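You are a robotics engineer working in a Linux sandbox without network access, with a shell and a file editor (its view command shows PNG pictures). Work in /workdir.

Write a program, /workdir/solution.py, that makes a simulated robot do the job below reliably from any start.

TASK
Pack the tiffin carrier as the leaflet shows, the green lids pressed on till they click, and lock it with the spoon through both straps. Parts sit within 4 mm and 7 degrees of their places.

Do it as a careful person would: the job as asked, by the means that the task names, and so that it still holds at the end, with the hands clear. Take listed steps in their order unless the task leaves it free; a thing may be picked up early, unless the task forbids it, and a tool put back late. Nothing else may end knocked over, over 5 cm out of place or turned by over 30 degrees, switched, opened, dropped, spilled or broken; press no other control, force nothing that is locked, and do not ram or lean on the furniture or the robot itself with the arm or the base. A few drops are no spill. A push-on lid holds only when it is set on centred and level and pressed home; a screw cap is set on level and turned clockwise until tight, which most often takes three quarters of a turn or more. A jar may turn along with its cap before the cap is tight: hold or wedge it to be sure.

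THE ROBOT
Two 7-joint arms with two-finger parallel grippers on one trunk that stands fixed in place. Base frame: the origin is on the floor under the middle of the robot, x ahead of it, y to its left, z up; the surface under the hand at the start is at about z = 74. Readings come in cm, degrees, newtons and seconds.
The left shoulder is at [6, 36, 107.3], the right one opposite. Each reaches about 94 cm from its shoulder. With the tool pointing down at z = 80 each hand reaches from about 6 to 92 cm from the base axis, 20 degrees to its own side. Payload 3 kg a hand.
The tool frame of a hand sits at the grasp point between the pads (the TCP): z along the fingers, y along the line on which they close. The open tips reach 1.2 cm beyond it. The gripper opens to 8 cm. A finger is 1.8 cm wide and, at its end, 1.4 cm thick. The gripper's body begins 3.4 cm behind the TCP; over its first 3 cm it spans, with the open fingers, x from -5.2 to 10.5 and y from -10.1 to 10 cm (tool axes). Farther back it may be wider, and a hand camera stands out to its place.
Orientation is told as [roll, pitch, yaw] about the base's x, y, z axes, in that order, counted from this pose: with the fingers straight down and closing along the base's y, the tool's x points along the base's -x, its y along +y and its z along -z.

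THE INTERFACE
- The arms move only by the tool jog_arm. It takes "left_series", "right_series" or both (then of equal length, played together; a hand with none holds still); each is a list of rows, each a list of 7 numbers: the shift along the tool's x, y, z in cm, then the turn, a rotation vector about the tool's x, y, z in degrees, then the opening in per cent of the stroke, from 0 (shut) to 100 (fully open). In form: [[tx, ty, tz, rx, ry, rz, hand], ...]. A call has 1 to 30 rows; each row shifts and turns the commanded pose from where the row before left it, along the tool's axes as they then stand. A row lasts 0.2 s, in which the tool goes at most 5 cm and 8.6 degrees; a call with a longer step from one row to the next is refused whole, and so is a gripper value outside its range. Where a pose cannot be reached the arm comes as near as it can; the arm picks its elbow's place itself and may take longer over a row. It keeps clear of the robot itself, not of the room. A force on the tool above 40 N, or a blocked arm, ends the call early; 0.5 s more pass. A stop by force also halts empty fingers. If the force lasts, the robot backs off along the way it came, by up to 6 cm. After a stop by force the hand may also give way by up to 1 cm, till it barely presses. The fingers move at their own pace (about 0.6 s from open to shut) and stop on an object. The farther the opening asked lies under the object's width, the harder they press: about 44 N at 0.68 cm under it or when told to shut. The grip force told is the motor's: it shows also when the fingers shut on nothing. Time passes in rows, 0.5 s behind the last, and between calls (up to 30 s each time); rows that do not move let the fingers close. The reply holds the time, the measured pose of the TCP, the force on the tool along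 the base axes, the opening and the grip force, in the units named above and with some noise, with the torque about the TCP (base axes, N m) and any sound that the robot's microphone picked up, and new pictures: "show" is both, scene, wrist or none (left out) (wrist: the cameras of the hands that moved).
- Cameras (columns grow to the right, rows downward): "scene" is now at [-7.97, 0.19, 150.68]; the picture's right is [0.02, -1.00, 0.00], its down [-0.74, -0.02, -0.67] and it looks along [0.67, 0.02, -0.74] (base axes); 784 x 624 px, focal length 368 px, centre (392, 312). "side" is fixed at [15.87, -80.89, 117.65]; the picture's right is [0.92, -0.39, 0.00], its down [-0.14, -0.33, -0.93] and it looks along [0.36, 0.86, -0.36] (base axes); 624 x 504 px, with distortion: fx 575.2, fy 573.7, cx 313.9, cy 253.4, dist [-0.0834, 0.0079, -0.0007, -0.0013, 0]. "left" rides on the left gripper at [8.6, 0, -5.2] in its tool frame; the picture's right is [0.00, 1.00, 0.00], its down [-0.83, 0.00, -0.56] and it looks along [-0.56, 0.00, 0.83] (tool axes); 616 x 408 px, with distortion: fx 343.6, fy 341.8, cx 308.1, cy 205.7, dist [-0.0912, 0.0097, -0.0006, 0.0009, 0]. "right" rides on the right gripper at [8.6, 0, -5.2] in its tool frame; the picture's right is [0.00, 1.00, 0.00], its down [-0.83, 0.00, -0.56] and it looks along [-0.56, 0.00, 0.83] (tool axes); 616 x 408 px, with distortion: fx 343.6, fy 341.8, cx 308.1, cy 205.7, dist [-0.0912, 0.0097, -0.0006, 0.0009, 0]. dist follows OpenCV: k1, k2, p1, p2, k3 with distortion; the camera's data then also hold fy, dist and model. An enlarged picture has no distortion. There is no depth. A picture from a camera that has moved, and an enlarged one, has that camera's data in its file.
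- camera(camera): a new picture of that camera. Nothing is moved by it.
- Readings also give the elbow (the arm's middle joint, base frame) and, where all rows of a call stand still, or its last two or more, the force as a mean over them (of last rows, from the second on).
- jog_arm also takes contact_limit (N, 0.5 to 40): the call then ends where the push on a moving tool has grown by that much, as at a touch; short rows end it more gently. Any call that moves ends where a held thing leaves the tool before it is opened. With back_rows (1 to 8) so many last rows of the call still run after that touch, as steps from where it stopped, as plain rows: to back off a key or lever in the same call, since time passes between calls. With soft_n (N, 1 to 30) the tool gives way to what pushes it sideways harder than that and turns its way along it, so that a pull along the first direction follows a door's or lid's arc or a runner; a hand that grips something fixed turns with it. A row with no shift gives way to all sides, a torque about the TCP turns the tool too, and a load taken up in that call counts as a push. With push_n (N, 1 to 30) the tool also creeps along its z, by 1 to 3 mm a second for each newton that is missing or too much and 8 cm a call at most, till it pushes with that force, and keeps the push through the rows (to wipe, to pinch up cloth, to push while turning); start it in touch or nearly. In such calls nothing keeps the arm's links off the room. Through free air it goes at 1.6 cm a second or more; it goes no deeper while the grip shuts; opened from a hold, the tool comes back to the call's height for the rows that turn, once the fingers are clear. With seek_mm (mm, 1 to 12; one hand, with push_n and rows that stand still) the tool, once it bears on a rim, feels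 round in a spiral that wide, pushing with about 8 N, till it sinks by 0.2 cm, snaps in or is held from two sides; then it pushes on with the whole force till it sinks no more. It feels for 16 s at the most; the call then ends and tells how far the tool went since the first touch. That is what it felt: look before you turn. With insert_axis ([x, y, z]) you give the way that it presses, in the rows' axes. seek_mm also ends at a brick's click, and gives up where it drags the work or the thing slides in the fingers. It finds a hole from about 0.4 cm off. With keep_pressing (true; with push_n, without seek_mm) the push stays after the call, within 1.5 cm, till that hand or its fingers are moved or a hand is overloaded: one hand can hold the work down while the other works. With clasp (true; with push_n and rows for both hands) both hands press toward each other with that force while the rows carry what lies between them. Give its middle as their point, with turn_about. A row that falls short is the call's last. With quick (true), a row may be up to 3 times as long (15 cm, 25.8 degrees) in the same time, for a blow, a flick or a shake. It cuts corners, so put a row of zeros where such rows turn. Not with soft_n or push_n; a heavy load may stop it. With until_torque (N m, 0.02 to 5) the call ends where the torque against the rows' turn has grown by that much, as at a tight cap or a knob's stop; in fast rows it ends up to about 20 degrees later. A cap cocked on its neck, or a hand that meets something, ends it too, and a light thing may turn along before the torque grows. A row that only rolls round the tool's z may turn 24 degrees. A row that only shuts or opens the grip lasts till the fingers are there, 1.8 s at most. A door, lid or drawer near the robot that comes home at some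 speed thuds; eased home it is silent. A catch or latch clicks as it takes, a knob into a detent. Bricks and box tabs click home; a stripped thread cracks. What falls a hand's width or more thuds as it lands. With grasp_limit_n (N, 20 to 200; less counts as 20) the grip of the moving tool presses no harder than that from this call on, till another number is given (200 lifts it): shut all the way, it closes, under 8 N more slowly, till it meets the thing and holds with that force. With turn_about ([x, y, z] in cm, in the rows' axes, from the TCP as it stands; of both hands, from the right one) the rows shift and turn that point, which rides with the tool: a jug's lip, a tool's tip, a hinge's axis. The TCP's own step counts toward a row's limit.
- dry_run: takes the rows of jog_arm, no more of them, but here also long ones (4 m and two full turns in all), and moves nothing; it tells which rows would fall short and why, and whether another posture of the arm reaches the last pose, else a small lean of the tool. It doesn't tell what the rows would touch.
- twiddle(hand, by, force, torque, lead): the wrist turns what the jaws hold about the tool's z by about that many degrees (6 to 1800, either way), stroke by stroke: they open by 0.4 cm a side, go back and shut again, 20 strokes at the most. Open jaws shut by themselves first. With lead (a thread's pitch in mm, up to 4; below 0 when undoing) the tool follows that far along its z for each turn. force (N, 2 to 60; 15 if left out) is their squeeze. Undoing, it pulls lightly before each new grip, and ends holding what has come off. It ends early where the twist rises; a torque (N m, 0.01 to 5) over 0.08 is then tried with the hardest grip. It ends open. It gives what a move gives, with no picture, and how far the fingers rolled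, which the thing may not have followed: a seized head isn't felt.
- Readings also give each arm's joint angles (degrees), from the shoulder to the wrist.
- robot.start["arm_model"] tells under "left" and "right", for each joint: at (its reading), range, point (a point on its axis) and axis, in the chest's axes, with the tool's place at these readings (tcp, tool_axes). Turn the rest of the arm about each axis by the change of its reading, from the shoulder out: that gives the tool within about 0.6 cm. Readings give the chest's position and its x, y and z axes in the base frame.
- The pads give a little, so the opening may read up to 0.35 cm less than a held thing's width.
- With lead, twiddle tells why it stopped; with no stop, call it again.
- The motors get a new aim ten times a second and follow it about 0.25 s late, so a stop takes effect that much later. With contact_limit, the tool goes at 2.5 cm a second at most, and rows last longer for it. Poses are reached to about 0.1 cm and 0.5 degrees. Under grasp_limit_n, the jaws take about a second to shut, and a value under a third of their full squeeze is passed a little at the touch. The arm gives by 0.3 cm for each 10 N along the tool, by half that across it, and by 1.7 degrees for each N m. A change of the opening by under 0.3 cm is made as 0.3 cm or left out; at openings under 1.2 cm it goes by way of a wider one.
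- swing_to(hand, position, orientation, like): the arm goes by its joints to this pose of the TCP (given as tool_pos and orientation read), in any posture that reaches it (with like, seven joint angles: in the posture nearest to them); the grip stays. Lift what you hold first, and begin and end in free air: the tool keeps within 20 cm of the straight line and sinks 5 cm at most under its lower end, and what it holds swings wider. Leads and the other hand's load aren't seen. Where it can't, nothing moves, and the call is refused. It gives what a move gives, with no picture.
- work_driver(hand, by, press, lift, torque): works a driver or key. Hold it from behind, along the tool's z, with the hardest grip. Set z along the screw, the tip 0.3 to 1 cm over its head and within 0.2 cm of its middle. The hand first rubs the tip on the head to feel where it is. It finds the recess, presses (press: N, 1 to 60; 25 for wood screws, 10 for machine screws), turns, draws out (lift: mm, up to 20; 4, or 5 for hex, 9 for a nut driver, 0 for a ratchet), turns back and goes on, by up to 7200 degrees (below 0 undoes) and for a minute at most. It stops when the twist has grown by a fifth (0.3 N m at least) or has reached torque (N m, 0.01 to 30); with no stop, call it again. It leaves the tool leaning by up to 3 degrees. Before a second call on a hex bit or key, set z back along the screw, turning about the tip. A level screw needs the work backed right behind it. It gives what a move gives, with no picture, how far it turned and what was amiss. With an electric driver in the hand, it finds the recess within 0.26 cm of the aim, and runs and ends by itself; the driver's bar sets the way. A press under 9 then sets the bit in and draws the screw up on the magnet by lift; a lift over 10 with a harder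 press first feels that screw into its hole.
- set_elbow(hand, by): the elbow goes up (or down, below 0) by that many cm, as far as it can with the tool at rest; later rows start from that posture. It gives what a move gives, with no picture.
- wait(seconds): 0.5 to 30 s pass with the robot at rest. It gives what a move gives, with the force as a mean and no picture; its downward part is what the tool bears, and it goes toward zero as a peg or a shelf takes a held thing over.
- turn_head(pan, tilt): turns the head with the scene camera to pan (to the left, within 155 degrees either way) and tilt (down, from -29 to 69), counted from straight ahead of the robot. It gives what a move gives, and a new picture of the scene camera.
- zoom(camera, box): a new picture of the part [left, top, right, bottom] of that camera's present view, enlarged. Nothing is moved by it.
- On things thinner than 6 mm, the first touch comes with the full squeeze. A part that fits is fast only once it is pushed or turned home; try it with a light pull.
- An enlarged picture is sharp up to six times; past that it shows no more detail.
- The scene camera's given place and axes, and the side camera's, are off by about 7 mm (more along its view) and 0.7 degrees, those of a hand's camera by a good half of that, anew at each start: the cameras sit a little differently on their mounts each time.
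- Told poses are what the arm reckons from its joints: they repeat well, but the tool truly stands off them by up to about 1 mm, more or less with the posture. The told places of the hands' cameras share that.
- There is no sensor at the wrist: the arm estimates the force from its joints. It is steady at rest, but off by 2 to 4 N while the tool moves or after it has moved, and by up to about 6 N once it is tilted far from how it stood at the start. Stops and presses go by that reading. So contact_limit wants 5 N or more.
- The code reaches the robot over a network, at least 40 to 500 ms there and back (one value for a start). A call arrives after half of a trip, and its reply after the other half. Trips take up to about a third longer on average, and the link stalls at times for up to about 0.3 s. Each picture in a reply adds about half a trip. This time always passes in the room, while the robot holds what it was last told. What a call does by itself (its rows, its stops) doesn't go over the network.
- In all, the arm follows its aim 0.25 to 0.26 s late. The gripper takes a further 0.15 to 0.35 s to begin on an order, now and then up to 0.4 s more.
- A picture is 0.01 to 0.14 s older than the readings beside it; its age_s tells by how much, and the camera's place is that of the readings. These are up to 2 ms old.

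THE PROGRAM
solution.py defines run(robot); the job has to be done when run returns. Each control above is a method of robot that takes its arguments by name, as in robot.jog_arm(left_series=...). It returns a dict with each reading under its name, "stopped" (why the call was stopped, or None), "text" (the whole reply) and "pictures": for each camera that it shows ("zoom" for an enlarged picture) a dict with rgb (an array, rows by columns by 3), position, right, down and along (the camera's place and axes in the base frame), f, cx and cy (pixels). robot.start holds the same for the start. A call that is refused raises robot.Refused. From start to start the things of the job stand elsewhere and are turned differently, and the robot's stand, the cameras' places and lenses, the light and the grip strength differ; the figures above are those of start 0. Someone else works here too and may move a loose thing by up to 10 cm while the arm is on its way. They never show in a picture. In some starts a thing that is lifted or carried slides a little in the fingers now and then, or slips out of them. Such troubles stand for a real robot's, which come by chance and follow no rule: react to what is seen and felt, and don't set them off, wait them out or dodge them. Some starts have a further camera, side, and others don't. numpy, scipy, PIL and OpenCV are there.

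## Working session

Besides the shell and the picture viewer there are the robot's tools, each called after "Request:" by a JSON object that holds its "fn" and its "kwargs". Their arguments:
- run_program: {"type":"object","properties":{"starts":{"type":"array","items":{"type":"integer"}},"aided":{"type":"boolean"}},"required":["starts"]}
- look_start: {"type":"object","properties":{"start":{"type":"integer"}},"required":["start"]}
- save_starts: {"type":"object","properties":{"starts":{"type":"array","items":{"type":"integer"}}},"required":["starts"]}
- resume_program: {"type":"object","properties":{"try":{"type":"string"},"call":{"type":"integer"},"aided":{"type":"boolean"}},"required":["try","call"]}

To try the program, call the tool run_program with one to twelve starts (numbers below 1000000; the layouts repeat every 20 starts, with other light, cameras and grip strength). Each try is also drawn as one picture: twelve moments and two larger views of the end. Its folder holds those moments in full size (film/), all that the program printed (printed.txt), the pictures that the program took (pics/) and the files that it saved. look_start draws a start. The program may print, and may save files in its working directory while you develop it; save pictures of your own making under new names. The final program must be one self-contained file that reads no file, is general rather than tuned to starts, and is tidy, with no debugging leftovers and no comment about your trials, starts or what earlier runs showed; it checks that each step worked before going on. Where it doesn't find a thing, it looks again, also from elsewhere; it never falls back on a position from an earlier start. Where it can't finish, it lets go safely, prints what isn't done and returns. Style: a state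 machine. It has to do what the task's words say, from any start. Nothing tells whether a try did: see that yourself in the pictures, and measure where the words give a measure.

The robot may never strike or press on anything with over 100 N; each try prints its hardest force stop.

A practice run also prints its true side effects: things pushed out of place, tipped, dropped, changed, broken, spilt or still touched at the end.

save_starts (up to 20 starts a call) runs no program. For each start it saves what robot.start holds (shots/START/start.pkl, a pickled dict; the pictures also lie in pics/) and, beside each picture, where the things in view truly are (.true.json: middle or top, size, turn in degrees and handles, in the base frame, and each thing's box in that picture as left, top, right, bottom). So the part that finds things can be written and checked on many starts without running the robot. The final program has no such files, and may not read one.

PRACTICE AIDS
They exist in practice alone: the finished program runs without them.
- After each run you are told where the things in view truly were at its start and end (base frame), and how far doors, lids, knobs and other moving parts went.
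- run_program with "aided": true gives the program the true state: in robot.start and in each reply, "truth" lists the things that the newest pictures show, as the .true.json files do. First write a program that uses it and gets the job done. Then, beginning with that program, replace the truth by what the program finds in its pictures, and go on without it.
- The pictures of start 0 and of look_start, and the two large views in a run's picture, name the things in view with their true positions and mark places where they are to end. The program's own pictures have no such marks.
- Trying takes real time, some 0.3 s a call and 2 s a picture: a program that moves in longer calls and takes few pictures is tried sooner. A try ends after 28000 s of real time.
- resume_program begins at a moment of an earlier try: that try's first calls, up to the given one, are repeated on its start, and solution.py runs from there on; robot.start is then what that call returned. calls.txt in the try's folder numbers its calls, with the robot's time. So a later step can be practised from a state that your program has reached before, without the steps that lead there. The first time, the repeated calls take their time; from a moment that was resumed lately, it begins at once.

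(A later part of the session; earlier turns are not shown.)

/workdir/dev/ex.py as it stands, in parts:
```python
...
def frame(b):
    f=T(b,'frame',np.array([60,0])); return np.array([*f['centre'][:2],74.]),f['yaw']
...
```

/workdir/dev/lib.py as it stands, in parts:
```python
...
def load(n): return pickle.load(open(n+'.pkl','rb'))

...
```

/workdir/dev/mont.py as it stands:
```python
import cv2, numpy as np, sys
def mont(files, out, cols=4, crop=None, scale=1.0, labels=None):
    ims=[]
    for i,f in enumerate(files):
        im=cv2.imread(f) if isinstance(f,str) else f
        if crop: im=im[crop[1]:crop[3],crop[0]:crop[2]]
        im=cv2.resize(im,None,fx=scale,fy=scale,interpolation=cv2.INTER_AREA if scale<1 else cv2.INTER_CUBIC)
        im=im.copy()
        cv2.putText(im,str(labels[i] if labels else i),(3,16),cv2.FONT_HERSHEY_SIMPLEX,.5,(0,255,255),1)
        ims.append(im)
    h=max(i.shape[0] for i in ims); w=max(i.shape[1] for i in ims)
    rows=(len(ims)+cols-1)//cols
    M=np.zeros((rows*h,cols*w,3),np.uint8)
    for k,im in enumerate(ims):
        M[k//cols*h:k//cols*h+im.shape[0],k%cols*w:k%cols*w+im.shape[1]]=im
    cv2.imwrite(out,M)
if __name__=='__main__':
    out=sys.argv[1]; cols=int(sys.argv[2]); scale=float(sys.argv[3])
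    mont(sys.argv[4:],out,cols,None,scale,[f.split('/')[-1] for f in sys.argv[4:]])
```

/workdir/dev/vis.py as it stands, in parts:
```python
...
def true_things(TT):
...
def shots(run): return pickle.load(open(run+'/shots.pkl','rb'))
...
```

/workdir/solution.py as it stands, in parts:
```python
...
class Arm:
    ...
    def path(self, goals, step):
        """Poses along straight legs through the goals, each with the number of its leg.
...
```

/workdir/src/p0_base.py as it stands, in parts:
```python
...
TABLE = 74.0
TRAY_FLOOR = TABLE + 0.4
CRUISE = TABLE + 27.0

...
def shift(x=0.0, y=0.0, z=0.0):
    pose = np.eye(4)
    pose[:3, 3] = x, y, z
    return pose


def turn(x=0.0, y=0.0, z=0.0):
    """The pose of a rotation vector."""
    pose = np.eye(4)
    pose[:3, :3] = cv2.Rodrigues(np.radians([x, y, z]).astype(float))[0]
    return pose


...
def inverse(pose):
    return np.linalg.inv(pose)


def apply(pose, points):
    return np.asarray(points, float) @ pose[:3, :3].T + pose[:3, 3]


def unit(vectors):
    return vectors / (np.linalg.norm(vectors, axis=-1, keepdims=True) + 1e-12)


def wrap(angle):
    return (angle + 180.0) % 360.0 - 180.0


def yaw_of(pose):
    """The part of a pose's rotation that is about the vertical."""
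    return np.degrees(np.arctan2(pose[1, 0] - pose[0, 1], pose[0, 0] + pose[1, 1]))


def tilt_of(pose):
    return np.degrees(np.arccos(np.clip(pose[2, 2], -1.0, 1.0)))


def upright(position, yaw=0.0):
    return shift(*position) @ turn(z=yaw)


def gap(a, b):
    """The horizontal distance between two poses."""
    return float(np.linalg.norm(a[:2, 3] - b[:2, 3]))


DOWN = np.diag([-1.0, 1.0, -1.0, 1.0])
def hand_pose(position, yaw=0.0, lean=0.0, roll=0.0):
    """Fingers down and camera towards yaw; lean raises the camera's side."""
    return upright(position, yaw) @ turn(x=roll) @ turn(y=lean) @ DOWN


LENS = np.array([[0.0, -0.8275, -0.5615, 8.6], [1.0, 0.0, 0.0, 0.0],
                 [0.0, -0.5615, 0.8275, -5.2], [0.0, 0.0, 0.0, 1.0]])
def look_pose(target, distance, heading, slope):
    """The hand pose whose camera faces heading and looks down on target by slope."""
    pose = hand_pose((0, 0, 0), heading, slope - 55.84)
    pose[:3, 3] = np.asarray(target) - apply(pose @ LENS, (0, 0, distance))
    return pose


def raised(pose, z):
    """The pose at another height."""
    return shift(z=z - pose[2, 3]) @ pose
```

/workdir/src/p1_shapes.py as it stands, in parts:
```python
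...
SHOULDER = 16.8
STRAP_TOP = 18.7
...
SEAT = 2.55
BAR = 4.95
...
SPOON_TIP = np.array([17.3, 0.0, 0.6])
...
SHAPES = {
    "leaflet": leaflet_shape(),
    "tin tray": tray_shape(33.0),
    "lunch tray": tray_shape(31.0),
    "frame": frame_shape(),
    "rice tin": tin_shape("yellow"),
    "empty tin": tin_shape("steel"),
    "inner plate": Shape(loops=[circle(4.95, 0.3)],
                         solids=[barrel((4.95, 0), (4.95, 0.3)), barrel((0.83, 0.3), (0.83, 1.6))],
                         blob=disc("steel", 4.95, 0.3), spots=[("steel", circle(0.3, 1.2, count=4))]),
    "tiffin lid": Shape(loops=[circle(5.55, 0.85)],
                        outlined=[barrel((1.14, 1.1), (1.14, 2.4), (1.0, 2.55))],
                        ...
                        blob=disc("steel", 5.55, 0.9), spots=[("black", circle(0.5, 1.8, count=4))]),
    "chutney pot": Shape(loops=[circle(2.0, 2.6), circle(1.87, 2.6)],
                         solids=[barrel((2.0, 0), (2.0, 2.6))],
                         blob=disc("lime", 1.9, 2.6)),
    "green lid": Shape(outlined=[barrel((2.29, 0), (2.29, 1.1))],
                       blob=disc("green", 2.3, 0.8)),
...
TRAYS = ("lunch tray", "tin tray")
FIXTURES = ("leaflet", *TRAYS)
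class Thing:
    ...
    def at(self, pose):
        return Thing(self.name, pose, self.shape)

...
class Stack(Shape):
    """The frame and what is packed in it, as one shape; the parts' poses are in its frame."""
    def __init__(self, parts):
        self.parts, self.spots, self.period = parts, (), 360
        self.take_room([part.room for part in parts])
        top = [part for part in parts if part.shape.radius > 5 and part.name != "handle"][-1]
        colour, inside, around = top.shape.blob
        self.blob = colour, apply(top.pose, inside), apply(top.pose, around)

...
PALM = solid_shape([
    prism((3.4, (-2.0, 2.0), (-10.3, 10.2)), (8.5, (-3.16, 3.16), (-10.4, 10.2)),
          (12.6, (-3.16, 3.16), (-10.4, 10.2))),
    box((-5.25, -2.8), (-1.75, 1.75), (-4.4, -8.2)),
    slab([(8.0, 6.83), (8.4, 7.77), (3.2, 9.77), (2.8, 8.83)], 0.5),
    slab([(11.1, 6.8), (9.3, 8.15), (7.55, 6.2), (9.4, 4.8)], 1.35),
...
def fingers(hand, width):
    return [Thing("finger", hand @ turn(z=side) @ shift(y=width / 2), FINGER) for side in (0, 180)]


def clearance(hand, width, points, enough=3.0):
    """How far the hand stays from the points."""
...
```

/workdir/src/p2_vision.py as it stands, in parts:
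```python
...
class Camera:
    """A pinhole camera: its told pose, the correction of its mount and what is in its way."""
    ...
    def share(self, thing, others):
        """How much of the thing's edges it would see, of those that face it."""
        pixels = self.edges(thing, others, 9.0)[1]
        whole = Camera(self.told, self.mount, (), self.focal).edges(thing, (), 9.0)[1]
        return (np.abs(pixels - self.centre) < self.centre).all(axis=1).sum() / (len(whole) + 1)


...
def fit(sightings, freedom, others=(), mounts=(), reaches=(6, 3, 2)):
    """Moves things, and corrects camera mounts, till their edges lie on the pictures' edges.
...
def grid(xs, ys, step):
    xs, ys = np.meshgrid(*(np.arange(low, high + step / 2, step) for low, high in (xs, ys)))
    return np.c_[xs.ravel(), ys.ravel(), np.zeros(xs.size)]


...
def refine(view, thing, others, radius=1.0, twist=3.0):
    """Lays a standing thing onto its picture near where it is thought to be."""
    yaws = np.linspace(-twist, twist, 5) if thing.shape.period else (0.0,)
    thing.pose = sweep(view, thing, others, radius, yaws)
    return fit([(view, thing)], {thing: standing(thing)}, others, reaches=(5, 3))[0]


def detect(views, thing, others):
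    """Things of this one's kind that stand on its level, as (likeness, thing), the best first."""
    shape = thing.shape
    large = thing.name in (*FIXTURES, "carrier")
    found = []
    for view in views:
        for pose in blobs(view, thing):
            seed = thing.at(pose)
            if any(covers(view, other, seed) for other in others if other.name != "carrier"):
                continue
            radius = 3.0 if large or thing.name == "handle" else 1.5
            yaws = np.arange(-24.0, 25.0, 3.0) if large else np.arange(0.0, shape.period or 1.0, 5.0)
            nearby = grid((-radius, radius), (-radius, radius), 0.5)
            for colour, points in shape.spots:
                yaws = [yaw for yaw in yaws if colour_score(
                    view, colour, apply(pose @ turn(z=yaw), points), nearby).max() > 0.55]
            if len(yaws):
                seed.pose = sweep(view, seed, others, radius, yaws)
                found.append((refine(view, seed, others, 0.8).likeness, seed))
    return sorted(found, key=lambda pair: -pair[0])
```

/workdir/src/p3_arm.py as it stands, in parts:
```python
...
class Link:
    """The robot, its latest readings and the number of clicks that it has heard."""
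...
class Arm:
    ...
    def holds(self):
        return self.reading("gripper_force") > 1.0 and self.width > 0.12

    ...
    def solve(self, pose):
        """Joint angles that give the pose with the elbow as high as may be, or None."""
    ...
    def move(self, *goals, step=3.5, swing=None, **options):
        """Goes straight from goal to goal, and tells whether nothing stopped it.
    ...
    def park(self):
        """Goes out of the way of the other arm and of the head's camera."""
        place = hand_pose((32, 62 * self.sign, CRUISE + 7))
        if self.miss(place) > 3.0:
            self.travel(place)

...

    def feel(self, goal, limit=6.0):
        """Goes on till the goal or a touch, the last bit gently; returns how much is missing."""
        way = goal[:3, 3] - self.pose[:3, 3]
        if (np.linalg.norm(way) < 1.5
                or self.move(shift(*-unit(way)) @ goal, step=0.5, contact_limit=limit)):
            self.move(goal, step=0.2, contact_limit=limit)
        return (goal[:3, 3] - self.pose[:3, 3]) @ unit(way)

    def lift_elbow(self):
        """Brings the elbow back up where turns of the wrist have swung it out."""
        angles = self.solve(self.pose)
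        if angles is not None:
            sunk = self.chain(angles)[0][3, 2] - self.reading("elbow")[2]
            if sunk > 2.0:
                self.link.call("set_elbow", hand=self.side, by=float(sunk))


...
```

```bash
cd /workdir && sed -i 's/^CRUISE = TABLE + 27.0/CRUISE = TABLE + 29.0/' src/p0_base.py && sed -i 's/CRUISE + 7))/CRUISE + 5))/' src/p3_arm.py && python3 - <<'E'
p='src/p2_vision.py'; s=open(p).read()
s=s.replace('''    large = thing.name in (*FIXTURES, "carrier")
    found = []
''','''    radius = 3.0 if thing.name in (*FIXTURES, "handle", "carrier") else 1.5
    nearby = grid((-radius, radius), (-radius, radius), 0.5)
    found = []
''')
s=s.replace('''            radius = 3.0 if large or thing.name == "handle" else 1.5
            yaws = np.arange(-24.0, 25.0, 3.0) if large else np.arange(0.0, shape.period or 1.0, 5.0)
            nearby = grid((-radius, radius), (-radius, radius), 0.5)
''','''            yaws = np.arange(0.0, shape.period or 1.0, 5.0) - shape.period / 2
            if thing.name in FIXTURES:
                yaws = np.arange(-24.0, 25.0, 3.0)
''')
open(p,'w').write(s)
p='src/p1_shapes.py'; s=open(p).read()
s=s.replace('self.parts, self.spots, self.period = parts, (), 360','self.parts, self.spots, self.period = parts, (), 180')
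open(p,'w').write(s)
p='src/p3_arm.py'; s=open(p).read()
a=s.index('    def feel('); b=s.index('    def lift_elbow')
s=s[:a]+'''    def feel(self, goal, limit=6.0):
        """Goes on till the goal or till it is held up, gently at the end; returns what is missing."""
        way = goal[:3, 3] - self.pose[:3, 3]
        missing, way = np.linalg.norm(way), unit(way)
        for _ in range(4):
            free = missing < 1.5 or self.move(shift(*-way) @ goal, step=0.5, contact_limit=limit)
            free = free and self.move(goal, step=0.2, contact_limit=limit)
            before, missing = missing, (goal[:3, 3] - self.pose[:3, 3]) @ way
            if free or missing < 0.3 or missing > before - 0.2:
                break
        return missing

'''+s[b:]
open(p,'w').write(s)
E
cat > src/p4_world.py <<'E'


# ---------------------------------------------------------------- what is where

FOUND = 0.35
SPOON_REST = 0.9
KINDS = (*FIXTURES, "rice tin", "tiffin lid", "chutney pot", "green lid", "empty tin", "carrier",
         "inner plate", "handle", "spoon", "idli")


class World:
    """The fixtures, the loose parts and the carrier, each where it was last seen."""

    def __init__(self):
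        self.things = []
        self.carrier = Thing("carrier", shift(z=TABLE), Stack([Thing("frame", np.eye(4))]))

    def named(self, *names):
        return [thing for thing in self.things if thing.name in names]

    def others(self, *but):
        """The things that can hide something."""
        return [thing for thing in self.things if thing not in but and thing.name not in TRAYS]

    def obstacles(self, *but):
        rooms = [thing.room for thing in self.things if thing not in but]
        return np.vstack([np.zeros((0, 3)), *rooms])

    def floor(self, pose):
        """The height of the tray or the table under a pose."""
        for tray in self.named(*TRAYS):
            if np.abs(inverse(tray.pose) @ pose)[:2, 3].max() < 15.5:
                return TRAY_FLOOR
        return TABLE

    def in_carrier(self, thing):
        return thing.pose[2, 3] > TABLE + 2.5 or (
            thing is not self.carrier and gap(thing.pose, self.carrier.pose) < 4.0)

    def levels(self, thing):
        """The heights at which the thing may stand."""
        if self.in_carrier(thing):
            return [thing.pose[2, 3]]
        floor = self.floor(thing.pose)
        return [floor + SPOON_REST, floor] if thing.name == "spoon" else [floor]

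    def pack(self, part):
        self.carrier.shape = Stack([*self.carrier.shape.parts, part])

    def forget(self, thing):
        self.things = [other for other in self.things if other is not thing]

    def find(self, views, name, count=1):
        """Adds up to count things of a kind that the views show, and tells whether it did."""
        if name == "carrier":
            seed = self.carrier
        elif name in FIXTURES:
            seed = Thing(name, upright((0, 0, TABLE), -90))
        else:
            seed = Thing(name, shift(z=TRAY_FLOOR + SPOON_REST * (name == "spoon")))
        others = self.named(*TRAYS) if name in TRAYS else self.others()
        found = []
        for likeness, thing in detect(views, seed, others):
            apart = all(gap(thing.pose, other.pose) > 3.5 for other in (*others, *found))
            if apart and likeness > FOUND and len(found) < count:
                found.append(thing)
        if found and name == "carrier":
            self.carrier.pose, found = found[0].pose, [self.carrier]
        self.things += found
        return bool(found)

    def locate(self, view, thing, hiders=(), radius=1.0):
        """Corrects a thing's pose if the view shows it close by, and tells whether it does."""
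        others = [*self.others(thing), *hiders]
        match = max((refine(view, thing.at(raised(thing.pose, z)), others, radius)
                     for z in self.levels(thing)), key=lambda match: match.likeness)
        if match.likeness > FOUND:
            thing.pose = match.thing.pose
        return match.likeness > FOUND

    def follow(self, view, thing):
        """Looks all over the view for a thing that has been moved, and tells whether it is there."""
        known = self.things
        self.forget(thing)
        if self.find([view], thing.name):
            return True
        self.things = known
        return False

    def vantage(self, arm, pose, wanted, held=()):
        """The hand's pose, shifted sideways to where its camera sees the wanted things best."""
        def sight(hand):
            hiders = [*fingers(hand, arm.opening), *(part.at(hand @ part.pose) for part in held)]
            camera = Camera(hand @ LENS, arm.mount, hiders)
            shares = [camera.share(thing, self.others(thing)) for thing in wanted]
            return min(shares) + np.mean(shares) - 0.005 * gap(hand, pose)

        hands = [shift(*offset) @ pose for offset in grid((-10, 10), (-10, 10), 5.0)]
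        obstacles = self.obstacles()
        return next((hand for hand in sorted(hands, key=sight, reverse=True)
                     if arm.strain(hand, obstacles) < 2.0), pose)


def fit_free(sightings, thing, others, starts, spread=(0.3, 4.0)):
    """Fits a part that may be tilted, from each start in turn till one fits well."""
    slack, tilt = spread
    freedom = [slack] * 3 + [tilt, tilt, 2.0 if thing.shape.period else 0.01]
    best = 0.0, thing.pose
    for start in starts:
        trial = thing.at(start.copy())
        matches = fit([(view, trial) for view in sightings], {trial: freedom}, others, (), (10, 5, 3))
        likeness = np.mean([match.likeness for match in matches])
        if likeness > best[0] + 0.02:
            best = likeness, trial.pose
        if likeness > 0.62:
            break
    return best
E
cat > src/p5_plan.py <<'E'


# ---------------------------------------------------------------- planning

def hold(on, at=(0, 0, 0), lean=0.0, roll=0.0):
    """The hand's pose in a part's frame that puts the tool's point `at` on the part's point `on`."""
    pose = hand_pose((0, 0, 0), 0.0, lean, roll)
    pose[:3, 3] = np.array(on) - pose[:3, :3] @ at
    return pose


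class Handling(NamedTuple):
    """How a kind of part is taken and put in.

    wide, tight and loose are the openings for taking it, holding it and letting it go; width is
    what the jaws read with it. drop is the height over its place at which it is let go.
    A guided part runs along the straps on its way down."""
    holds: list
    wide: float
    tight: float
    width: float
    loose: float
    drop: float
    guided: bool = False


TIN = Handling([hold((0, y, 4.9)) for y in (-5.33, 5.33)], 2.4, 0.0, 0.34, 1.6, -0.1, True)
HANDLING = {
    "rice tin": TIN,
    "empty tin": TIN,
    "inner plate": Handling([hold((0, 0, 0.9), (-0.3, 0, 0.7), -1.5)], 3.4, 0.0, 1.67, 2.4, 0.0),
    "chutney pot": Handling([hold((0, 0, 2.6), (0.62, 0, 0.55), 9.5, roll) for roll in (-5.5, 5.5)],
                            5.4, 3.6, 3.91, 4.35, 0.15),
    "green lid": Handling([hold((0, 0, 1.1), (0.55, 0, 0.63), 15)], 6.0, 4.3, 4.56, 5.0, 0.7),
    "idli": Handling([hold((0, 0, 1.1), (0.4, 0, 0.75), 17)], 6.0, 4.25, 4.3, 4.75, 0.8),
    "tiffin lid": Handling([hold((0, 0, 2.3))], 4.0, 0.0, 2.28, 3.4, -0.1, True),
    "handle": Handling([hold((0, 0, BAR + 0.3))], 3.4, 0.0, 1.46, 3.0, -0.05, True),
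    "spoon": Handling([hold((0, 0, 0.73), (0, 0, 0.4), lean) for lean in (-18, -7)],
                      4.6, 0.0, 2.82, 4.2, 0.0),
}
PRESS = hold((0, 0, 1.1), (-0.8, 0, 1.2), 14)


class Step(NamedTuple):
    """A part, the part that it goes on, its height in the carrier and its way from the middle."""
    name: str
    base: str
    height: float
    seat: float = 0.0


STEPS = [
    Step("rice tin", "frame", 0.4),
    Step("inner plate", "rice tin", 3.2),
    Step("empty tin", "frame", 5.0),
    *[Step("chutney pot", "empty tin", 5.6, SEAT)] * 2,
    *[Step("green lid", "chutney pot", 7.8)] * 2,
    Step("empty tin", "frame", 9.6),
    *[Step("idli", "empty tin", 10.2, SEAT)] * 2,
    Step("tiffin lid", "empty tin", 14.2),
    Step("handle", "frame", SHOULDER),
    Step("spoon", "frame", 16.78, -9.7),
]
SPOON_WAY = 17.0


class Plan(NamedTuple):
    """An arm takes a thing, turned by twist, with a hold, to a place in the carrier's frame."""
    cost: float
    arm: Arm
    thing: Thing
    twist: np.ndarray
    hold: np.ndarray
    place: np.ndarray


def twists(name):
    """The turns that leave a part as it was."""
    return [turn(z=angle) for angle in np.arange(0.0, 360.0, SHAPES[name].period or 15.0)]


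def entry(name, place):
    """Where a part is held before it goes to its place."""
    return place @ shift(x=-SPOON_WAY) if name == "spoon" else raised(place, STRAP_TOP + 0.7)


def free_places(parts, step):
    bases = [part.pose for part in parts if part.name == step.base]
    places = []
    for base, side in itertools.product(bases, (0, 180) if step.seat else (0,)):
        spot = raised(base @ turn(z=side) @ shift(x=step.seat), step.height)
        taken = any(np.linalg.norm(part.pose[:3, 3] - spot[:3, 3]) < 1.0
                    for part in parts if part.name == step.name)
        if not taken and base[2, 3] > bases[-1][2, 3] - 1.0:
            yaw = yaw_of(spot) if SHAPES[step.name].period else 0.0
            places += [upright(spot[:3, 3], yaw) @ twist for twist in twists(step.name)]
    return places


def easiest(arm, ways, opening, obstacles):
    """The cost and the number of the easiest of the ways; each is a list of hand poses."""
    rooms = [min(clearance(hand, opening, obstacles) for hand in way) for way in ways]
    best = np.inf, 0
    for index in np.argsort(rooms)[::-1]:
        cost = 8.0 * np.exp(-rooms[index] / 0.4)
        if rooms[index] < -0.15 or cost > best[0] - 0.05:
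            break
        hands = *ways[index], raised(ways[index][-1], CRUISE)
        best = min(best, (cost + max(arm.strain(hand, obstacles) for hand in hands), index))
    return best


def plans(arm, world, step):
    """For each hold and each part at hand, the arm's easiest way to do the step."""
    handling, carrier = HANDLING[step.name], world.carrier
    places = free_places(carrier.shape.parts, step)
    misplaced = [thing for thing in world.named(step.name) if world.in_carrier(thing)]
    turns = twists(step.name)
    for grasp in handling.holds:
        ways = [[carrier.pose @ pose @ grasp
                 for pose in (shift(z=handling.drop) @ place, entry(step.name, place))]
                for place in places]
        put, place = easiest(arm, ways, handling.loose, world.obstacles(*misplaced))
        for thing in (misplaced or world.named(step.name)) if put < np.inf else ():
            take, twist = easiest(arm, [[thing.pose @ twist @ grasp] for twist in turns],
                                  handling.loose if misplaced else handling.wide,
                                  world.obstacles(thing))
            across = 0.01 * max(0.0, -arm.sign * (thing.pose[1, 3] - carrier.pose[1, 3]))
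            yield Plan(put + take + across, arm, thing, turns[twist], grasp, places[place])


def side_looks(helper, holder, world, spoon, way):
    """A flat and a steep look at the spoon's tip for the other arm, clear of the holder's way."""
    obstacles = np.vstack([world.obstacles(), spoon.room, *map(holder.body, way)])
    hiders = [Thing("palm", way[0], PALM), *fingers(way[0], holder.width)]
    tip = apply(spoon.pose, SPOON_TIP)
    looks = []
    for slope in (35, 70):
        options = []
        for distance, heading in itertools.product((27, 33), range(0, 360, 20)):
            hand = look_pose(tip, distance, heading, slope)
            room = clearance(hand, helper.width, obstacles, 6.0)
            strain = helper.strain(hand, obstacles) if room > 3.0 else np.inf
            if strain < np.inf:
                camera = Camera(hand @ LENS, helper.mount, hiders, 680.0)
                aslant = abs(np.cos(np.radians(heading - yaw_of(spoon.pose))))
                turned = abs(wrap(heading - looks[0][1])) / 200 if looks else 0.0
                options.append((strain + 2 * aslant ** 2 + turned - 0.3 * room + distance / 30
                                - 3 * camera.share(spoon, [world.carrier]), heading, hand))
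        looks += sorted(options, key=lambda option: option[0])[:1]
    return [hand for _, _, hand in looks]
E
cat > dev/t6.py <<'E'
from vis import *
import json
def world_of(k):
    class R: start=pickle.load(open('/workdir/shots/%d/start.pkl'%k,'rb'))
    link=Link(R); arms=[Arm(link,s) for s in ('left','right')]
    T={}
    for f in glob.glob('/workdir/shots/%d/pics/*.true.json'%k):
        for t in json.load(open(f))['things']: T[t['name'],tuple(t['centre'])]=t
    w=World(); th=true_things(list(T.values()))
    for t in th:
        if t.name=='frame': w.carrier.pose=t.pose; w.things.append(w.carrier)
        else: w.things.append(t)
    return w,arms
if __name__=='__main__':
  for k in map(int,sys.argv[1:]):
    w,arms=world_of(k); line=''; t0=time.time()
    if w.carrier not in w.things: print(k,'no frame'); continue
    for st in STEPS:
        P=[p for a in arms for p in plans(a,w,st)]
        if not P:
            line+=' %s:-'%st.name[:2]; 
            if st.name!='spoon': w.pack(Thing(st.name,free_places(w.carrier.shape.parts,st)[0]))
            continue
        p=min(P,key=lambda p:p.cost); H=HANDLING[st.name]
        g=p.thing.pose@p.twist@p.hold; h=w.carrier.pose@shift(z=H.drop)@p.place@p.hold
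        line+=' %s%s %.1f(%.1f,%.2f|%.1f,%.1f)'%(st.name[0],p.arm.side[0].upper(),p.cost,clearance(g,H.wide,w.obstacles(p.thing)),clearance(h,H.loose,w.obstacles()),p.arm.strain(g,w.obstacles()),p.arm.strain(h,w.obstacles()))
        w.forget(p.thing)
        if st.name=='spoon':
            e=w.carrier.pose@entry('spoon',p.place); hl=[a for a in arms if a is not p.arm][0]
            L=side_looks(hl,p.arm,w,Thing('spoon',e),[e@p.hold,h])
            line+=' lean %d yaw %d looks %s'%(tilt_of(p.hold@DOWN),yaw_of(e),[(round(yaw_of(l@DOWN)),round(hl.strain(l,w.obstacles()),1)) for l in L])
        w.pack(Thing(st.name,p.place))
    print(k,np.round(w.carrier.pose[:2,3]),round(yaw_of(w.carrier.pose)),line.replace('0.','.'),round(time.time()-t0),flush=True)
E
cd dev; (OMP_NUM_THREADS=1 python3 t6.py 0 1 2 3 4 5 6 7 8 9 > /tmp/a.txt & OMP_NUM_THREADS=1 python3 t6.py 10 11 12 13 14 15 16 17 18 19 > /tmp/b.txt; wait); cat /tmp/a.txt /tmp/b.txt
```

```text
0 [62.  0.] 105  rR .2(3.0,2.40|.0,.0) iR 2.3(2.7,.50|.0,.0) eL .0(3.0,2.41|.0,.0) cR 5.3(2.6,.17|.0,.0) cL 5.6(1.5,.17|.0,.0) gR 4.8(1.7,.23|.0,.0) gR 7.9(.4,.23|.0,.0) eL .0(3.0,2.41|.0,.0) iR 7.1(2.5,.05|.0,.0) iR 7.2(2.0,.05|.0,.0) tL .1(3.0,1.61|.0,.0) hR .0(3.0,3.00|.0,.0) sR 5.3(.2,1.64|.1,.0) lean 18 yaw 105 looks [(-120, np.float64(.3))] 6
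1 [55. -3.] -175  rR .2(2.0,2.41|.0,.0) iR 2.3(2.7,.50|.0,.0) eL .0(3.0,2.41|.0,.0) cR 5.3(3.0,.17|.0,.0) cR 5.6(1.3,.17|.0,.0) gR 4.7(1.9,.23|.1,.0) gR 5.1(1.1,.23|.0,.0) eL .1(2.9,2.41|.1,.0) iR 7.1(2.5,.05|.0,.0) iR 7.2(2.0,.05|.0,.0) tL .1(3.0,1.61|.0,.0) hR .0(3.0,3.00|.0,.0) sR 6.1(.2,1.64|.4,.0) lean 18 yaw 4 looks [(-100, np.float64(.0))] 7
2 [55. -4.] 79  rR .3(1.9,2.41|.0,.0) iR 2.3(2.7,.50|.0,.0) eL .0(3.0,2.40|.0,.0) cR 5.3(2.5,.17|.0,.0) cL 5.7(1.4,.17|.0,.0) gR 4.6(2.1,.23|.0,.0) gR 12.8(.3,-.04|.0,.0) eL .0(2.9,2.40|.0,.0) iR 7.1(2.6,.05|.0,.0) iL inf(2.0,.05|inf,.0) tL .1(3.0,1.61|.0,.0) hR .0(3.0,3.00|.0,.0) sR 5.3(.2,1.64|.1,.0) lean 18 yaw 79 looks [(-40, np.float64(.0))] 7
3 [ 50. -18.] 94  rL .1(3.0,2.41|.1,.0) iR 2.3(2.7,.50|.0,.0) eL .0(3.0,2.41|.0,.0) cR 5.6(2.3,.17|.3,.0) cL 6.0(1.3,.17|.1,.0) gR 4.8(1.4,.23|.0,.0) gR 5.3(.9,.23|.0,.0) eL .2(2.9,2.41|.2,.0) iR 7.1(3.0,.05|.0,.0) iR 7.2(2.0,.05|.0,.0) tL .1(3.0,1.61|.0,.0) hR .0(2.1,3.00|.0,.0) sR 5.4(.2,1.64|.3,.0) lean 18 yaw 94 looks [(-120, np.float64(.0))] 8
4 [68.  1.] -91  rL .1(2.7,2.40|.0,.0) iR 2.3(2.7,.50|.0,.0) eL .0(3.0,2.40|.0,.0) cR 5.4(1.9,.17|.0,.0) cL 5.7(1.4,.17|.0,.0) gR 4.7(1.5,.23|.0,.0) gR 6.1(.9,.23|.0,.5) eL .2(3.0,2.40|.2,.0) iR 7.2(3.0,.05|.0,.0) iR 7.9(2.1,.05|.0,.4) tL .1(3.0,1.61|.0,.0) hR .0(3.0,3.00|.0,.0) sR 5.2(.2,1.64|.0,.0) lean 18 yaw 89 looks [(-40, np.float64(.0))] 6
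5 [ 47. -15.] 135  rL .0(2.7,2.41|.0,.0) iR 2.3(2.7,.50|.0,.0) eL .0(3.0,2.41|.0,.0) cR 5.4(2.3,.17|.0,.0) cR 5.6(1.5,.15|.0,.0) gR 4.6(2.1,.23|.1,.0) gR 5.4(.9,.23|.0,.0) eL .0(3.0,2.41|.0,.0) iR 7.1(2.5,.05|.0,.0) iR 7.2(2.0,.05|.0,.0) tL .2(2.3,1.61|.0,.0) hR .0(3.0,3.00|.0,.0) sR 5.3(.2,1.64|.2,.0) lean 18 yaw 135 looks [(-120, np.float64(.0))] 7
6 [ 54. -11.] 19  rR .3(2.0,2.41|.0,.0) iR 2.3(2.7,.50|.0,.0) eL .0(3.0,2.41|.0,.0) cL 5.6(1.8,.17|.0,.0) cL 5.7(1.5,.17|.0,.0) gR 5.4(1.5,.23|.0,.0) gR 7.1(.5,.23|.0,.0) eL .3(2.9,2.41|.3,.0) iR 7.2(2.0,.05|.0,.0) iR 7.1(3.0,.05|.0,.0) tL .1(3.0,1.61|.0,.0) hR .0(3.0,3.00|.0,.0) sL inf(.2,1.64|inf,.0) lean 18 yaw 19 looks [(140, np.float64(.0))] 5
7 [64. -4.] -7  rL .0(2.7,2.41|.0,.0) iR 2.3(2.7,.50|.0,.0) eL .0(2.9,2.41|.0,.0) cR 5.3(3.0,.17|.0,.0) cR 5.6(1.3,.17|.0,.0) gR 5.5(.8,.23|.0,.0) gR 5.9(.7,.23|.0,.0) eL .0(2.7,2.41|.0,.0) iR 7.1(2.5,.05|.0,.0) iR 7.2(2.0,.05|.0,.0) tL .1(3.0,1.61|.0,.0) hR .0(3.0,3.00|.0,.0) sR 5.4(.2,1.64|.0,.0) lean 18 yaw -7 looks [(-120, np.float64(.0))] 7
8 [62. -6.] 21  rL .0(2.7,2.41|.0,.0) iR 2.3(2.7,.50|.0,.0) eL .0(3.0,2.41|.0,.0) cR 5.4(2.8,.17|.1,.0) cR 5.5(1.5,.17|.0,.0) gR 5.1(1.1,.23|.0,.0) gR 4.6(1.9,.23|.0,.0) eL .0(3.0,2.41|.0,.0) iR 7.1(2.5,.05|.0,.0) iR 7.2(2.0,.05|.0,.0) tL .1(3.0,1.61|.0,.0) hR .0(3.0,3.00|.0,.0) sR 6.0(.2,1.64|.0,.0) lean 18 yaw 21 looks [(-100, np.float64(.0))] 8
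9 [63. -2.] 2  rL .2(2.7,2.41|.2,.0) iR 2.3(2.7,.50|.0,.0) eL .0(3.0,2.41|.0,.0) cR 5.4(1.8,.17|.0,.0) cR 5.6(1.3,.17|.0,.0) gR 5.1(1.1,.23|.0,.0) gR 4.5(2.3,.23|.0,.0) eL .0(3.0,2.40|.0,.0) iR 7.1(2.8,.05|.0,.0) iR 7.2(2.0,.05|.0,.0) tL .1(3.0,1.61|.0,.0) hR .0(3.0,3.00|.0,.0) sR 5.4(.2,1.64|.1,.0) lean 18 yaw 2 looks [(-120, np.float64(.0))] 5
10 [50. -4.] -108  rR .4(2.7,1.40|.0,.0) iR 2.3(2.7,.50|.0,.0) eL .0(3.0,2.40|.0,.0) cR 5.6(2.1,.17|.2,.0) cL 5.6(1.5,.17|.0,.0) gL 5.5(1.8,.23|.4,.0) gR 7.8(.4,.23|.0,.0) eR .4(2.7,2.40|.0,.0) iR 7.2(2.1,.05|.1,.0) iL inf(2.0,.05|inf,.0) tL .1(3.0,1.61|.0,.0) hR .0(3.0,3.00|.0,.0) sR 6.4(.2,1.64|.6,.0) lean 18 yaw 72 looks [(-60, np.float64(.0))] 6
11 [63. -3.] -162  rL .1(2.7,2.41|.1,.0) iR 2.3(2.0,.50|.0,.0) eL .0(3.0,2.41|.0,.0) cR 5.4(1.8,.17|.0,.0) cR 5.6(1.3,.17|.0,.0) gR 5.1(1.1,.23|.0,.0) gR 4.6(1.8,.23|.0,.0) eL .0(2.9,2.41|.0,.0) iR 7.2(2.0,.05|.0,.0) iR 7.1(3.0,.05|.0,.0) tL .1(3.0,1.61|.0,.0) hR .0(3.0,3.00|.0,.0) sR 5.9(.2,1.64|.1,.0) lean 18 yaw 18 looks [(-100, np.float64(.0))] 6
12 [ 55. -10.] 99  rL .1(2.7,2.41|.1,.0) iR 2.3(2.7,.50|.0,.0) eL .0(3.0,2.41|.0,.0) cR 5.4(1.8,.17|.0,.0) cR 5.8(1.3,.15|.0,.0) gR 5.3(1.5,.23|.0,.0) gR 7.9(.4,.23|.0,.0) eL .0(3.0,2.41|.0,.0) iR 7.1(2.5,.05|.0,.0) iR 7.2(2.0,.05|.0,.0) tL .2(2.0,1.61|.0,.0) hR .0(3.0,3.00|.0,.0) sR 5.1(.2,1.64|.0,.0) lean 18 yaw 99 looks [(-120, np.float64(.0))] 7
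13 [ 53. -12.] -96  rL .0(2.7,2.40|.0,.0) iR 2.3(2.7,.50|.0,.0) eL .0(3.0,2.40|.0,.0) cR 5.3(3.0,.17|.0,.0) cL 5.8(1.4,.15|.0,.0) gR 5.1(1.0,.23|.0,.0) gR 8.4(.4,.23|.0,.0) eL .0(2.9,2.41|.0,.0) iR 7.1(3.0,.05|.0,.0) iR 7.7(2.0,.05|.0,.0) tL .1(3.0,1.61|.0,.0) hR .0(3.0,3.00|.0,.0) sR 5.4(.2,1.64|.3,.0) lean 18 yaw 83 looks [(-60, np.float64(.0))] 7
14 [ 68. -15.] 71  rL .3(2.7,2.40|.0,.0) iR 2.3(2.7,.50|.0,.0) eR .2(3.0,2.00|.0,.0) cR 5.3(2.7,.17|.0,.0) cR 6.2(1.4,.15|.0,.3) gR 5.1(1.5,.23|.0,.0) gR 8.7(.4,.23|.0,.6) eL .3(2.7,2.40|.0,.0) iR 7.1(2.5,.05|.0,.0) iR 8.0(2.0,.05|.0,.5) tR inf(1.8,1.61|inf,.0) hR .0(3.0,3.00|.0,.0) sR 5.1(.2,1.64|.0,.0) lean 18 yaw 71 looks [(-60, np.float64(.0))] 7
15 [57. -3.] -62  rL .3(1.9,1.40|.0,.0) iR 2.3(2.7,.50|.0,.0) eL .0(3.0,2.41|.0,.0) cR 5.3(2.6,.17|.0,.0) cR 5.6(1.5,.15|.0,.0) gR 4.5(2.7,.23|.0,.0) gR 5.2(1.0,.23|.0,.0) eL .0(2.9,2.40|.0,.0) iR 7.2(2.0,.05|.0,.0) iR 7.5(1.5,.05|.0,.0) tL .1(3.0,1.61|.0,.0) hR .0(3.0,3.00|.0,.0) sR 5.2(.2,1.64|.1,.0) lean 18 yaw 117 looks [(-120, np.float64(.1))] 6
16 [45. -1.] -86  rR .2(3.0,2.41|.0,.0) iR 2.3(2.7,.50|.0,.0) eL .0(3.0,2.40|.0,.0) cR 5.5(1.8,.15|.0,.0) cL 5.9(1.2,.17|.0,.0) gL 4.8(1.8,.23|.0,.0) gR 7.8(.4,.23|.0,.0) eL .5(2.9,2.40|.5,.0) iR 7.2(2.5,.05|.1,.0) iR 8.1(2.0,.05|.2,.1) tL .1(3.0,1.61|.0,.0) hR .0(2.4,3.00|.0,.0) sR 6.0(.2,1.64|.6,.0) lean 18 yaw 93 looks [(-140, np.float64(.0))] 6
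17 [ 53. -12.] 4  rL .1(3.0,2.41|.0,.0) iR 2.3(2.8,.50|.0,.0) eL .0(3.0,2.41|.0,.0) cR 5.3(2.3,.17|.0,.0) cR 5.6(1.3,.17|.0,.0) gR 4.6(1.6,.23|.0,.0) gR 7.8(.4,.23|.0,.0) eL .1(2.9,2.41|.1,.0) iR 7.1(2.5,.05|.0,.0) iR 7.2(2.0,.05|.0,.0) tL .1(3.0,1.61|.0,.0) hR .0(3.0,3.00|.0,.0) sR 7.7(.2,1.02|.4,.2) lean 7 yaw 4 looks [(-100, np.float64(.0))] 6
18 [68. -8.] 8  rL .0(2.7,2.41|.0,.0) iR 2.3(2.7,.50|.0,.0) eL .0(3.0,2.41|.0,.0) cR 5.4(1.8,.17|.0,.0) cR 5.5(1.5,.17|.0,.0) gR 5.1(1.1,.23|.0,.0) gR 4.6(1.9,.23|.0,.0) eL .0(2.9,2.41|.0,.0) iR 7.1(2.5,.05|.0,.0) iR 7.2(2.0,.05|.0,.0) tL .5(3.0,1.61|.0,.0) hR .0(3.0,3.00|.0,.0) sR 5.6(.2,1.64|.0,.0) lean 18 yaw 8 looks [(-100, np.float64(.0))] 7
19 [62. -2.] -142  rL .1(2.7,2.41|.1,.0) iR 2.3(2.7,.50|.0,.0) eL .0(3.0,2.41|.0,.0) cR 5.4(1.8,.17|.0,.0) cR 5.5(1.4,.17|.0,.0) gR 4.5(2.5,.23|.0,.0) gR 5.4(1.1,.23|.0,.3) eL .0(2.9,2.41|.0,.0) iR 7.1(3.0,.05|.0,.0) iR 7.5(2.0,.05|.0,.3) tL .1(3.0,1.61|.0,.0) hR .0(3.0,3.00|.0,.0) sR 6.0(.2,1.64|.0,.0) lean 18 yaw 38 looks [(-80, np.float64(.0))] 7
```

```bash
cd /workdir/dev && cat > /tmp/d.py <<'E'
import sys; sys.path.insert(0,'/workdir/dev')
from t6 import *
def who(h,wd,w,t): 
    c=[(round(clearance(h,wd,o.room),1),o.name[:7]) for o in w.things if o is not t]; return min(c)
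for k,n in ((2,'idli'),(10,'idli'),(2,'green lid'),(0,'green lid'),(14,'tiffin lid')):
    w,arms=world_of(k); H=HANDLING[n]
    print(k,n,[(o.name,o.pose[:2,3],round(yaw_of(o.pose))) for o in w.named(*FIXTURES,'carrier')])
    for t in w.named(n):
        if t.pose[2,3]>74.2 and n!='tiffin lid': continue
        print(' ',t.pose[:3,3])
        for a in range(0,360,30):
            h=upright(t.pose[:3,3],a)@H.holds[0]
            print('    ',a,who(h,H.wide,w,t),[round(r.strain(h,w.obstacles(t)),1) for r in arms],[round(r.strain(raised(h,CRUISE),w.obstacles(t)),1) for r in arms])
w,arms=world_of(6)
for st in STEPS[:-1]: w.pack(Thing(st.name,free_places(w.carrier.shape.parts,st)[0]))
t=w.named('spoon')[0]; print(t.pose[:3,3],yaw_of(t.pose))
for g in HANDLING['spoon'].holds:
    h=t.pose@g; print('pick',who(h,4.6,w,t),[(r.solve(h) if r.solve(h) is None else r.solve(h).round(),round(r.strain(raised(h,CRUISE),w.obstacles(t)),1)) for r in arms])
    for p in free_places(w.carrier.shape.parts,STEPS[-1]):
        for q in (p,entry('spoon',p)):
            h=w.carrier.pose@q@g; print('  ',h[:3,3].round(),who(h,4.2,w,t),[round(r.strain(h,w.obstacles(t)),1) for r in arms],[round(r.strain(raised(h,CRUISE),w.obstacles(t)),1) for r in arms])
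E
python3 /tmp/d.py | sed 's/np.float64//g; s/array//g'
```

```text
2 idli [('carrier', ([54.8, -4.2]), 79), ('tin tray', ([53.9, 23.6]), -95), ('lunch tray', ([ 53.7, -30.7]), -89)]
10 idli [('carrier', ([50.5, -4.5]), -108), ('lunch tray', ([ 44.8, -30.7]), -90), ('tin tray', ([44.8, 22.3]), -90)]
2 green lid [('carrier', ([54.8, -4.2]), 79), ('tin tray', ([53.9, 23.6]), -95), ('lunch tray', ([ 53.7, -30.7]), -89)]
  [ 74.8 -31.   74. ]
     0 ((3.0), 'carrier') [inf, (0.0)] [inf, (0.3)]
     30 ((1.9), 'lunch t') [inf, (0.0)] [inf, (0.2)]
     60 ((0.4), 'handle') [inf, (0.0)] [inf, (0.0)]
     90 ((-0.6), 'handle') [inf, (0.0)] [inf, (0.0)]
     120 ((0.4), 'lunch t') [inf, (0.0)] [inf, (0.0)]
     150 ((1.1), 'lunch t') [inf, (0.0)] [inf, (0.0)]
     180 ((2.1), 'handle') [inf, (0.0)] [inf, (0.0)]
     210 ((0.4), 'handle') [inf, (1.0)] [inf, (1.2)]
     240 ((-0.3), 'handle') [inf, (0.2)] [inf, (0.7)]
     270 ((0.7), 'lunch t') [inf, (0.0)] [inf, (0.0)]
     300 ((0.8), 'lunch t') [inf, (0.0)] [inf, (0.0)]
     330 ((1.8), 'lunch t') [inf, (0.0)] [inf, (0.1)]
0 green lid [('carrier', ([61.7,  0. ]), 105), ('lunch tray', ([ 54.8, -25.7]), -90), ('tin tray', ([54.2, 28.9]), -93)]
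  [ 73.5 -23.9  74. ]
     0 ((2.0), 'handle') [inf, (0.0)] [inf, (0.2)]
     30 ((0.2), 'lunch t') [inf, (0.0)] [inf, (0.2)]
     60 ((-1.2), 'handle') [inf, (0.0)] [inf, (0.0)]
     90 ((-1.5), 'handle') [inf, (0.0)] [inf, (0.0)]
     120 ((-0.5), 'lunch t') [inf, (0.0)] [inf, (0.0)]
     150 ((-0.6), 'lunch t') [inf, (0.0)] [inf, (0.0)]
     180 ((-0.3), 'handle') [inf, (0.0)] [inf, (0.0)]
     210 ((-1.3), 'handle') [inf, (1.0)] [inf, (0.9)]
     240 ((-1.5), 'handle') [inf, (0.5)] [inf, (1.0)]
     270 ((-0.3), 'lunch t') [inf, (0.0)] [inf, (0.0)]
     300 ((-0.6), 'lunch t') [inf, (0.0)] [inf, (0.0)]
     330 ((0.1), 'lunch t') [inf, (0.0)] [inf, (0.0)]
14 tiffin lid [('carrier', ([ 68.2, -14.7]), 71), ('tin tray', ([60.7, 13.1]), -93), ('lunch tray', ([ 59.8, -40.7]), -90)]
  [71.1 20.4 74.4]
     0 ((1.4), 'empty t') [(0.0), inf] [(0.0), inf]
     30 ((2.1), 'tin tra') [(0.0), inf] [(0.0), inf]
     60 ((1.5), 'tin tra') [(0.0), inf] [(0.0), inf]
     90 ((1.9), 'tin tra') [(0.4), inf] [(0.4), inf]
     120 ((1.6), 'tin tra') [(1.2), inf] [(1.6), inf]
     150 ((1.4), 'empty t') [(0.5), inf] [(0.5), inf]
     180 ((1.5), 'empty t') [(0.0), inf] [(0.0), inf]
     210 ((2.1), 'tin tra') [(0.0), inf] [(0.0), inf]
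     240 ((1.5), 'tin tra') [(0.0), inf] [(0.0), inf]
     270 ((1.9), 'tin tra') [(0.0), inf] [(0.0), inf]
     300 ((1.6), 'tin tra') [(0.0), inf] [(0.0), inf]
     330 ((1.4), 'empty t') [(0.0), inf] [(0.0), inf]
[ 33.3 -43.4  75.3] 90.0
pick ((0.2), 'lunch t') [(None, inf), (([ -13.,   12.,   -0.,  163.,   65.,   19., -167.]), (0.6))]
   [ 45. -14.  92.] ((1.6), 'carrier') [(0.0), (0.4)] [(0.0), (0.2)]
   [ 28. -19.  92.] ((3.0), 'carrier') [(0.6), inf] [(0.3), inf]
   [63. -7. 92.] ((1.6), 'carrier') [(0.0), (0.0)] [(0.3), (0.0)]
   [79. -2. 92.] ((3.0), 'carrier') [inf, inf] [inf, inf]
pick ((0.2), 'lunch t') [(None, inf), (([  -4.,   14.,    1.,  165.,   71.,    7., -164.]), (0.7))]
   [ 45. -14.  92.] ((1.0), 'carrier') [(0.0), (0.1)] [(0.0), (0.0)]
   [ 29. -19.  92.] ((3.0), 'carrier') [(0.1), inf] [(0.0), (1.0)]
   [63. -7. 92.] ((1.0), 'carrier') [(0.0), (0.0)] [(0.0), (0.0)]
   [79. -2. 92.] ((3.0), 'carrier') [inf, inf] [inf, inf]
```

```bash
cd /workdir/dev && cat > /tmp/d.py <<'E'
import sys; sys.path.insert(0,'/workdir/dev')
from t6 import *
for r in RUNS:
    T=true_things(shots(r)[0]['truth']); f=[t for t in T if t.name=='frame'][0]
    print(r[-3:],f.pose[:2,3],[(t.pose[:2,3]-f.pose[:2,3],round(yaw_of(t.pose))) for t in T if t.name=='leaflet'])
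w,arms=world_of(0); L,R=arms
for st in STEPS[:-1]: w.pack(Thing(st.name,free_places(w.carrier.shape.parts,st)[0]))
w.things=[t for t in w.things if t.name in (*FIXTURES,'carrier')]
p=free_places(w.carrier.shape.parts,STEPS[-1])[0]; g=HANDLING['spoon'].holds[0]
e=w.carrier.pose@entry('spoon',p); way=[e@g,w.carrier.pose@p@g]; spoon=Thing('spoon',e)
ob=np.vstack([w.obstacles(), spoon.room, *map(R.body, way)]); tip=apply(e,SPOON_TIP)
for slope in (35,45,70):
  for d in (27,33,40):
    print(slope,d,[(h,round(clearance(look_pose(tip,d,h,slope),8,ob,6),1),round(L.strain(look_pose(tip,d,h,slope),ob),1)) for h in range(-160,41,20)])
E
python3 /tmp/d.py | sed 's/np.float64//g; s/array//g'; grep -h -i leaflet /workdir/runs/011_start*/printed.txt | head -3
```

```text
rt0 [61.7  0. ] []
rt1 [55.1 -2.6] []
rt3 [ 50.1 -17.9] []
t25 [ 46.8 -14.8] []
t27 [64.3 -4.4] []
t28 [62.3 -6. ] []
t36 [45.3 -1.3] []
t37 [ 52.6 -11.7] []
t38 [67.6 -8.5] []
t39 [61.8 -2.5] []
35 27 [(-160, (1.6), inf), (-140, (1.4), inf), (-120, (3.2), (0.0)), (-100, (6.0), (0.0)), (-80, (5.2), (0.0)), (-60, (3.9), (0.0)), (-40, (1.4), (0.0)), (-20, (0.1), (0.0)), (0, (-1.0), (0.0)), (20, (-3.8), (0.0)), (40, (-1.9), inf)]
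35 33 [(-160, (5.7), inf), (-140, (6.0), inf), (-120, (6.0), (0.3)), (-100, (6.0), (0.0)), (-80, (6.0), (0.0)), (-60, (6.0), (0.0)), (-40, (4.5), (0.0)), (-20, (2.0), (0.0)), (0, (-0.1), (0.0)), (20, (-2.6), (0.0)), (40, (-2.4), inf)]
35 40 [(-160, (6.0), inf), (-140, (6.0), inf), (-120, (6.0), (1.0)), (-100, (6.0), (0.0)), (-80, (6.0), (0.0)), (-60, (6.0), (0.0)), (-40, (6.0), (0.0)), (-20, (5.4), (0.0)), (0, (-0.3), (0.0)), (20, (-1.8), (0.0)), (40, (-4.3), inf)]
45 27 [(-160, (1.8), inf), (-140, (0.3), (1.2)), (-120, (2.6), (0.0)), (-100, (3.1), (0.0)), (-80, (2.7), (0.0)), (-60, (0.5), (0.0)), (-40, (-1.7), (0.0)), (-20, (-1.5), (0.0)), (0, (-2.9), (0.0)), (20, (-3.0), inf), (40, (-2.4), inf)]
45 33 [(-160, (2.8), inf), (-140, (3.7), inf), (-120, (6.0), (0.3)), (-100, (6.0), (0.0)), (-80, (6.0), (0.0)), (-60, (4.7), (0.0)), (-40, (2.2), (0.0)), (-20, (-0.1), (0.0)), (0, (-1.8), (0.0)), (20, (-2.1), (0.0)), (40, (-2.7), inf)]
45 40 [(-160, (6.0), inf), (-140, (6.0), inf), (-120, (6.0), (1.0)), (-100, (6.0), (0.0)), (-80, (6.0), (0.0)), (-60, (6.0), (0.0)), (-40, (4.2), (0.0)), (-20, (3.1), (0.0)), (0, (0.1), (0.0)), (20, (-1.3), (0.0)), (40, (-1.9), inf)]
70 27 [(-160, (-2.7), (0.0)), (-140, (-3.0), (0.1)), (-120, (-2.9), (0.4)), (-100, (-1.4), (0.6)), (-80, (-0.2), (0.9)), (-60, (-1.0), (1.4)), (-40, (-2.4), inf), (-20, (-2.4), inf), (0, (-2.8), (1.0)), (20, (-2.6), (0.7)), (40, (-2.8), (0.4))]
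70 33 [(-160, (-0.2), (0.5)), (-140, (0.9), (0.6)), (-120, (1.1), (0.8)), (-100, (0.2), (1.0)), (-80, (0.5), (1.3)), (-60, (0.7), inf), (-40, (0.1), inf), (-20, (0.1), inf), (0, (-0.5), (1.6)), (20, (-0.5), (1.0)), (40, (0.3), (0.8))]
70 40 [(-160, (3.1), inf), (-140, (5.8), inf), (-120, (5.6), inf), (-100, (4.8), inf), (-80, (3.6), inf), (-60, (2.8), inf), (-40, (3.4), inf), (-20, (3.0), inf), (0, (1.4), inf), (20, (2.2), inf), (40, (2.3), inf)]
```

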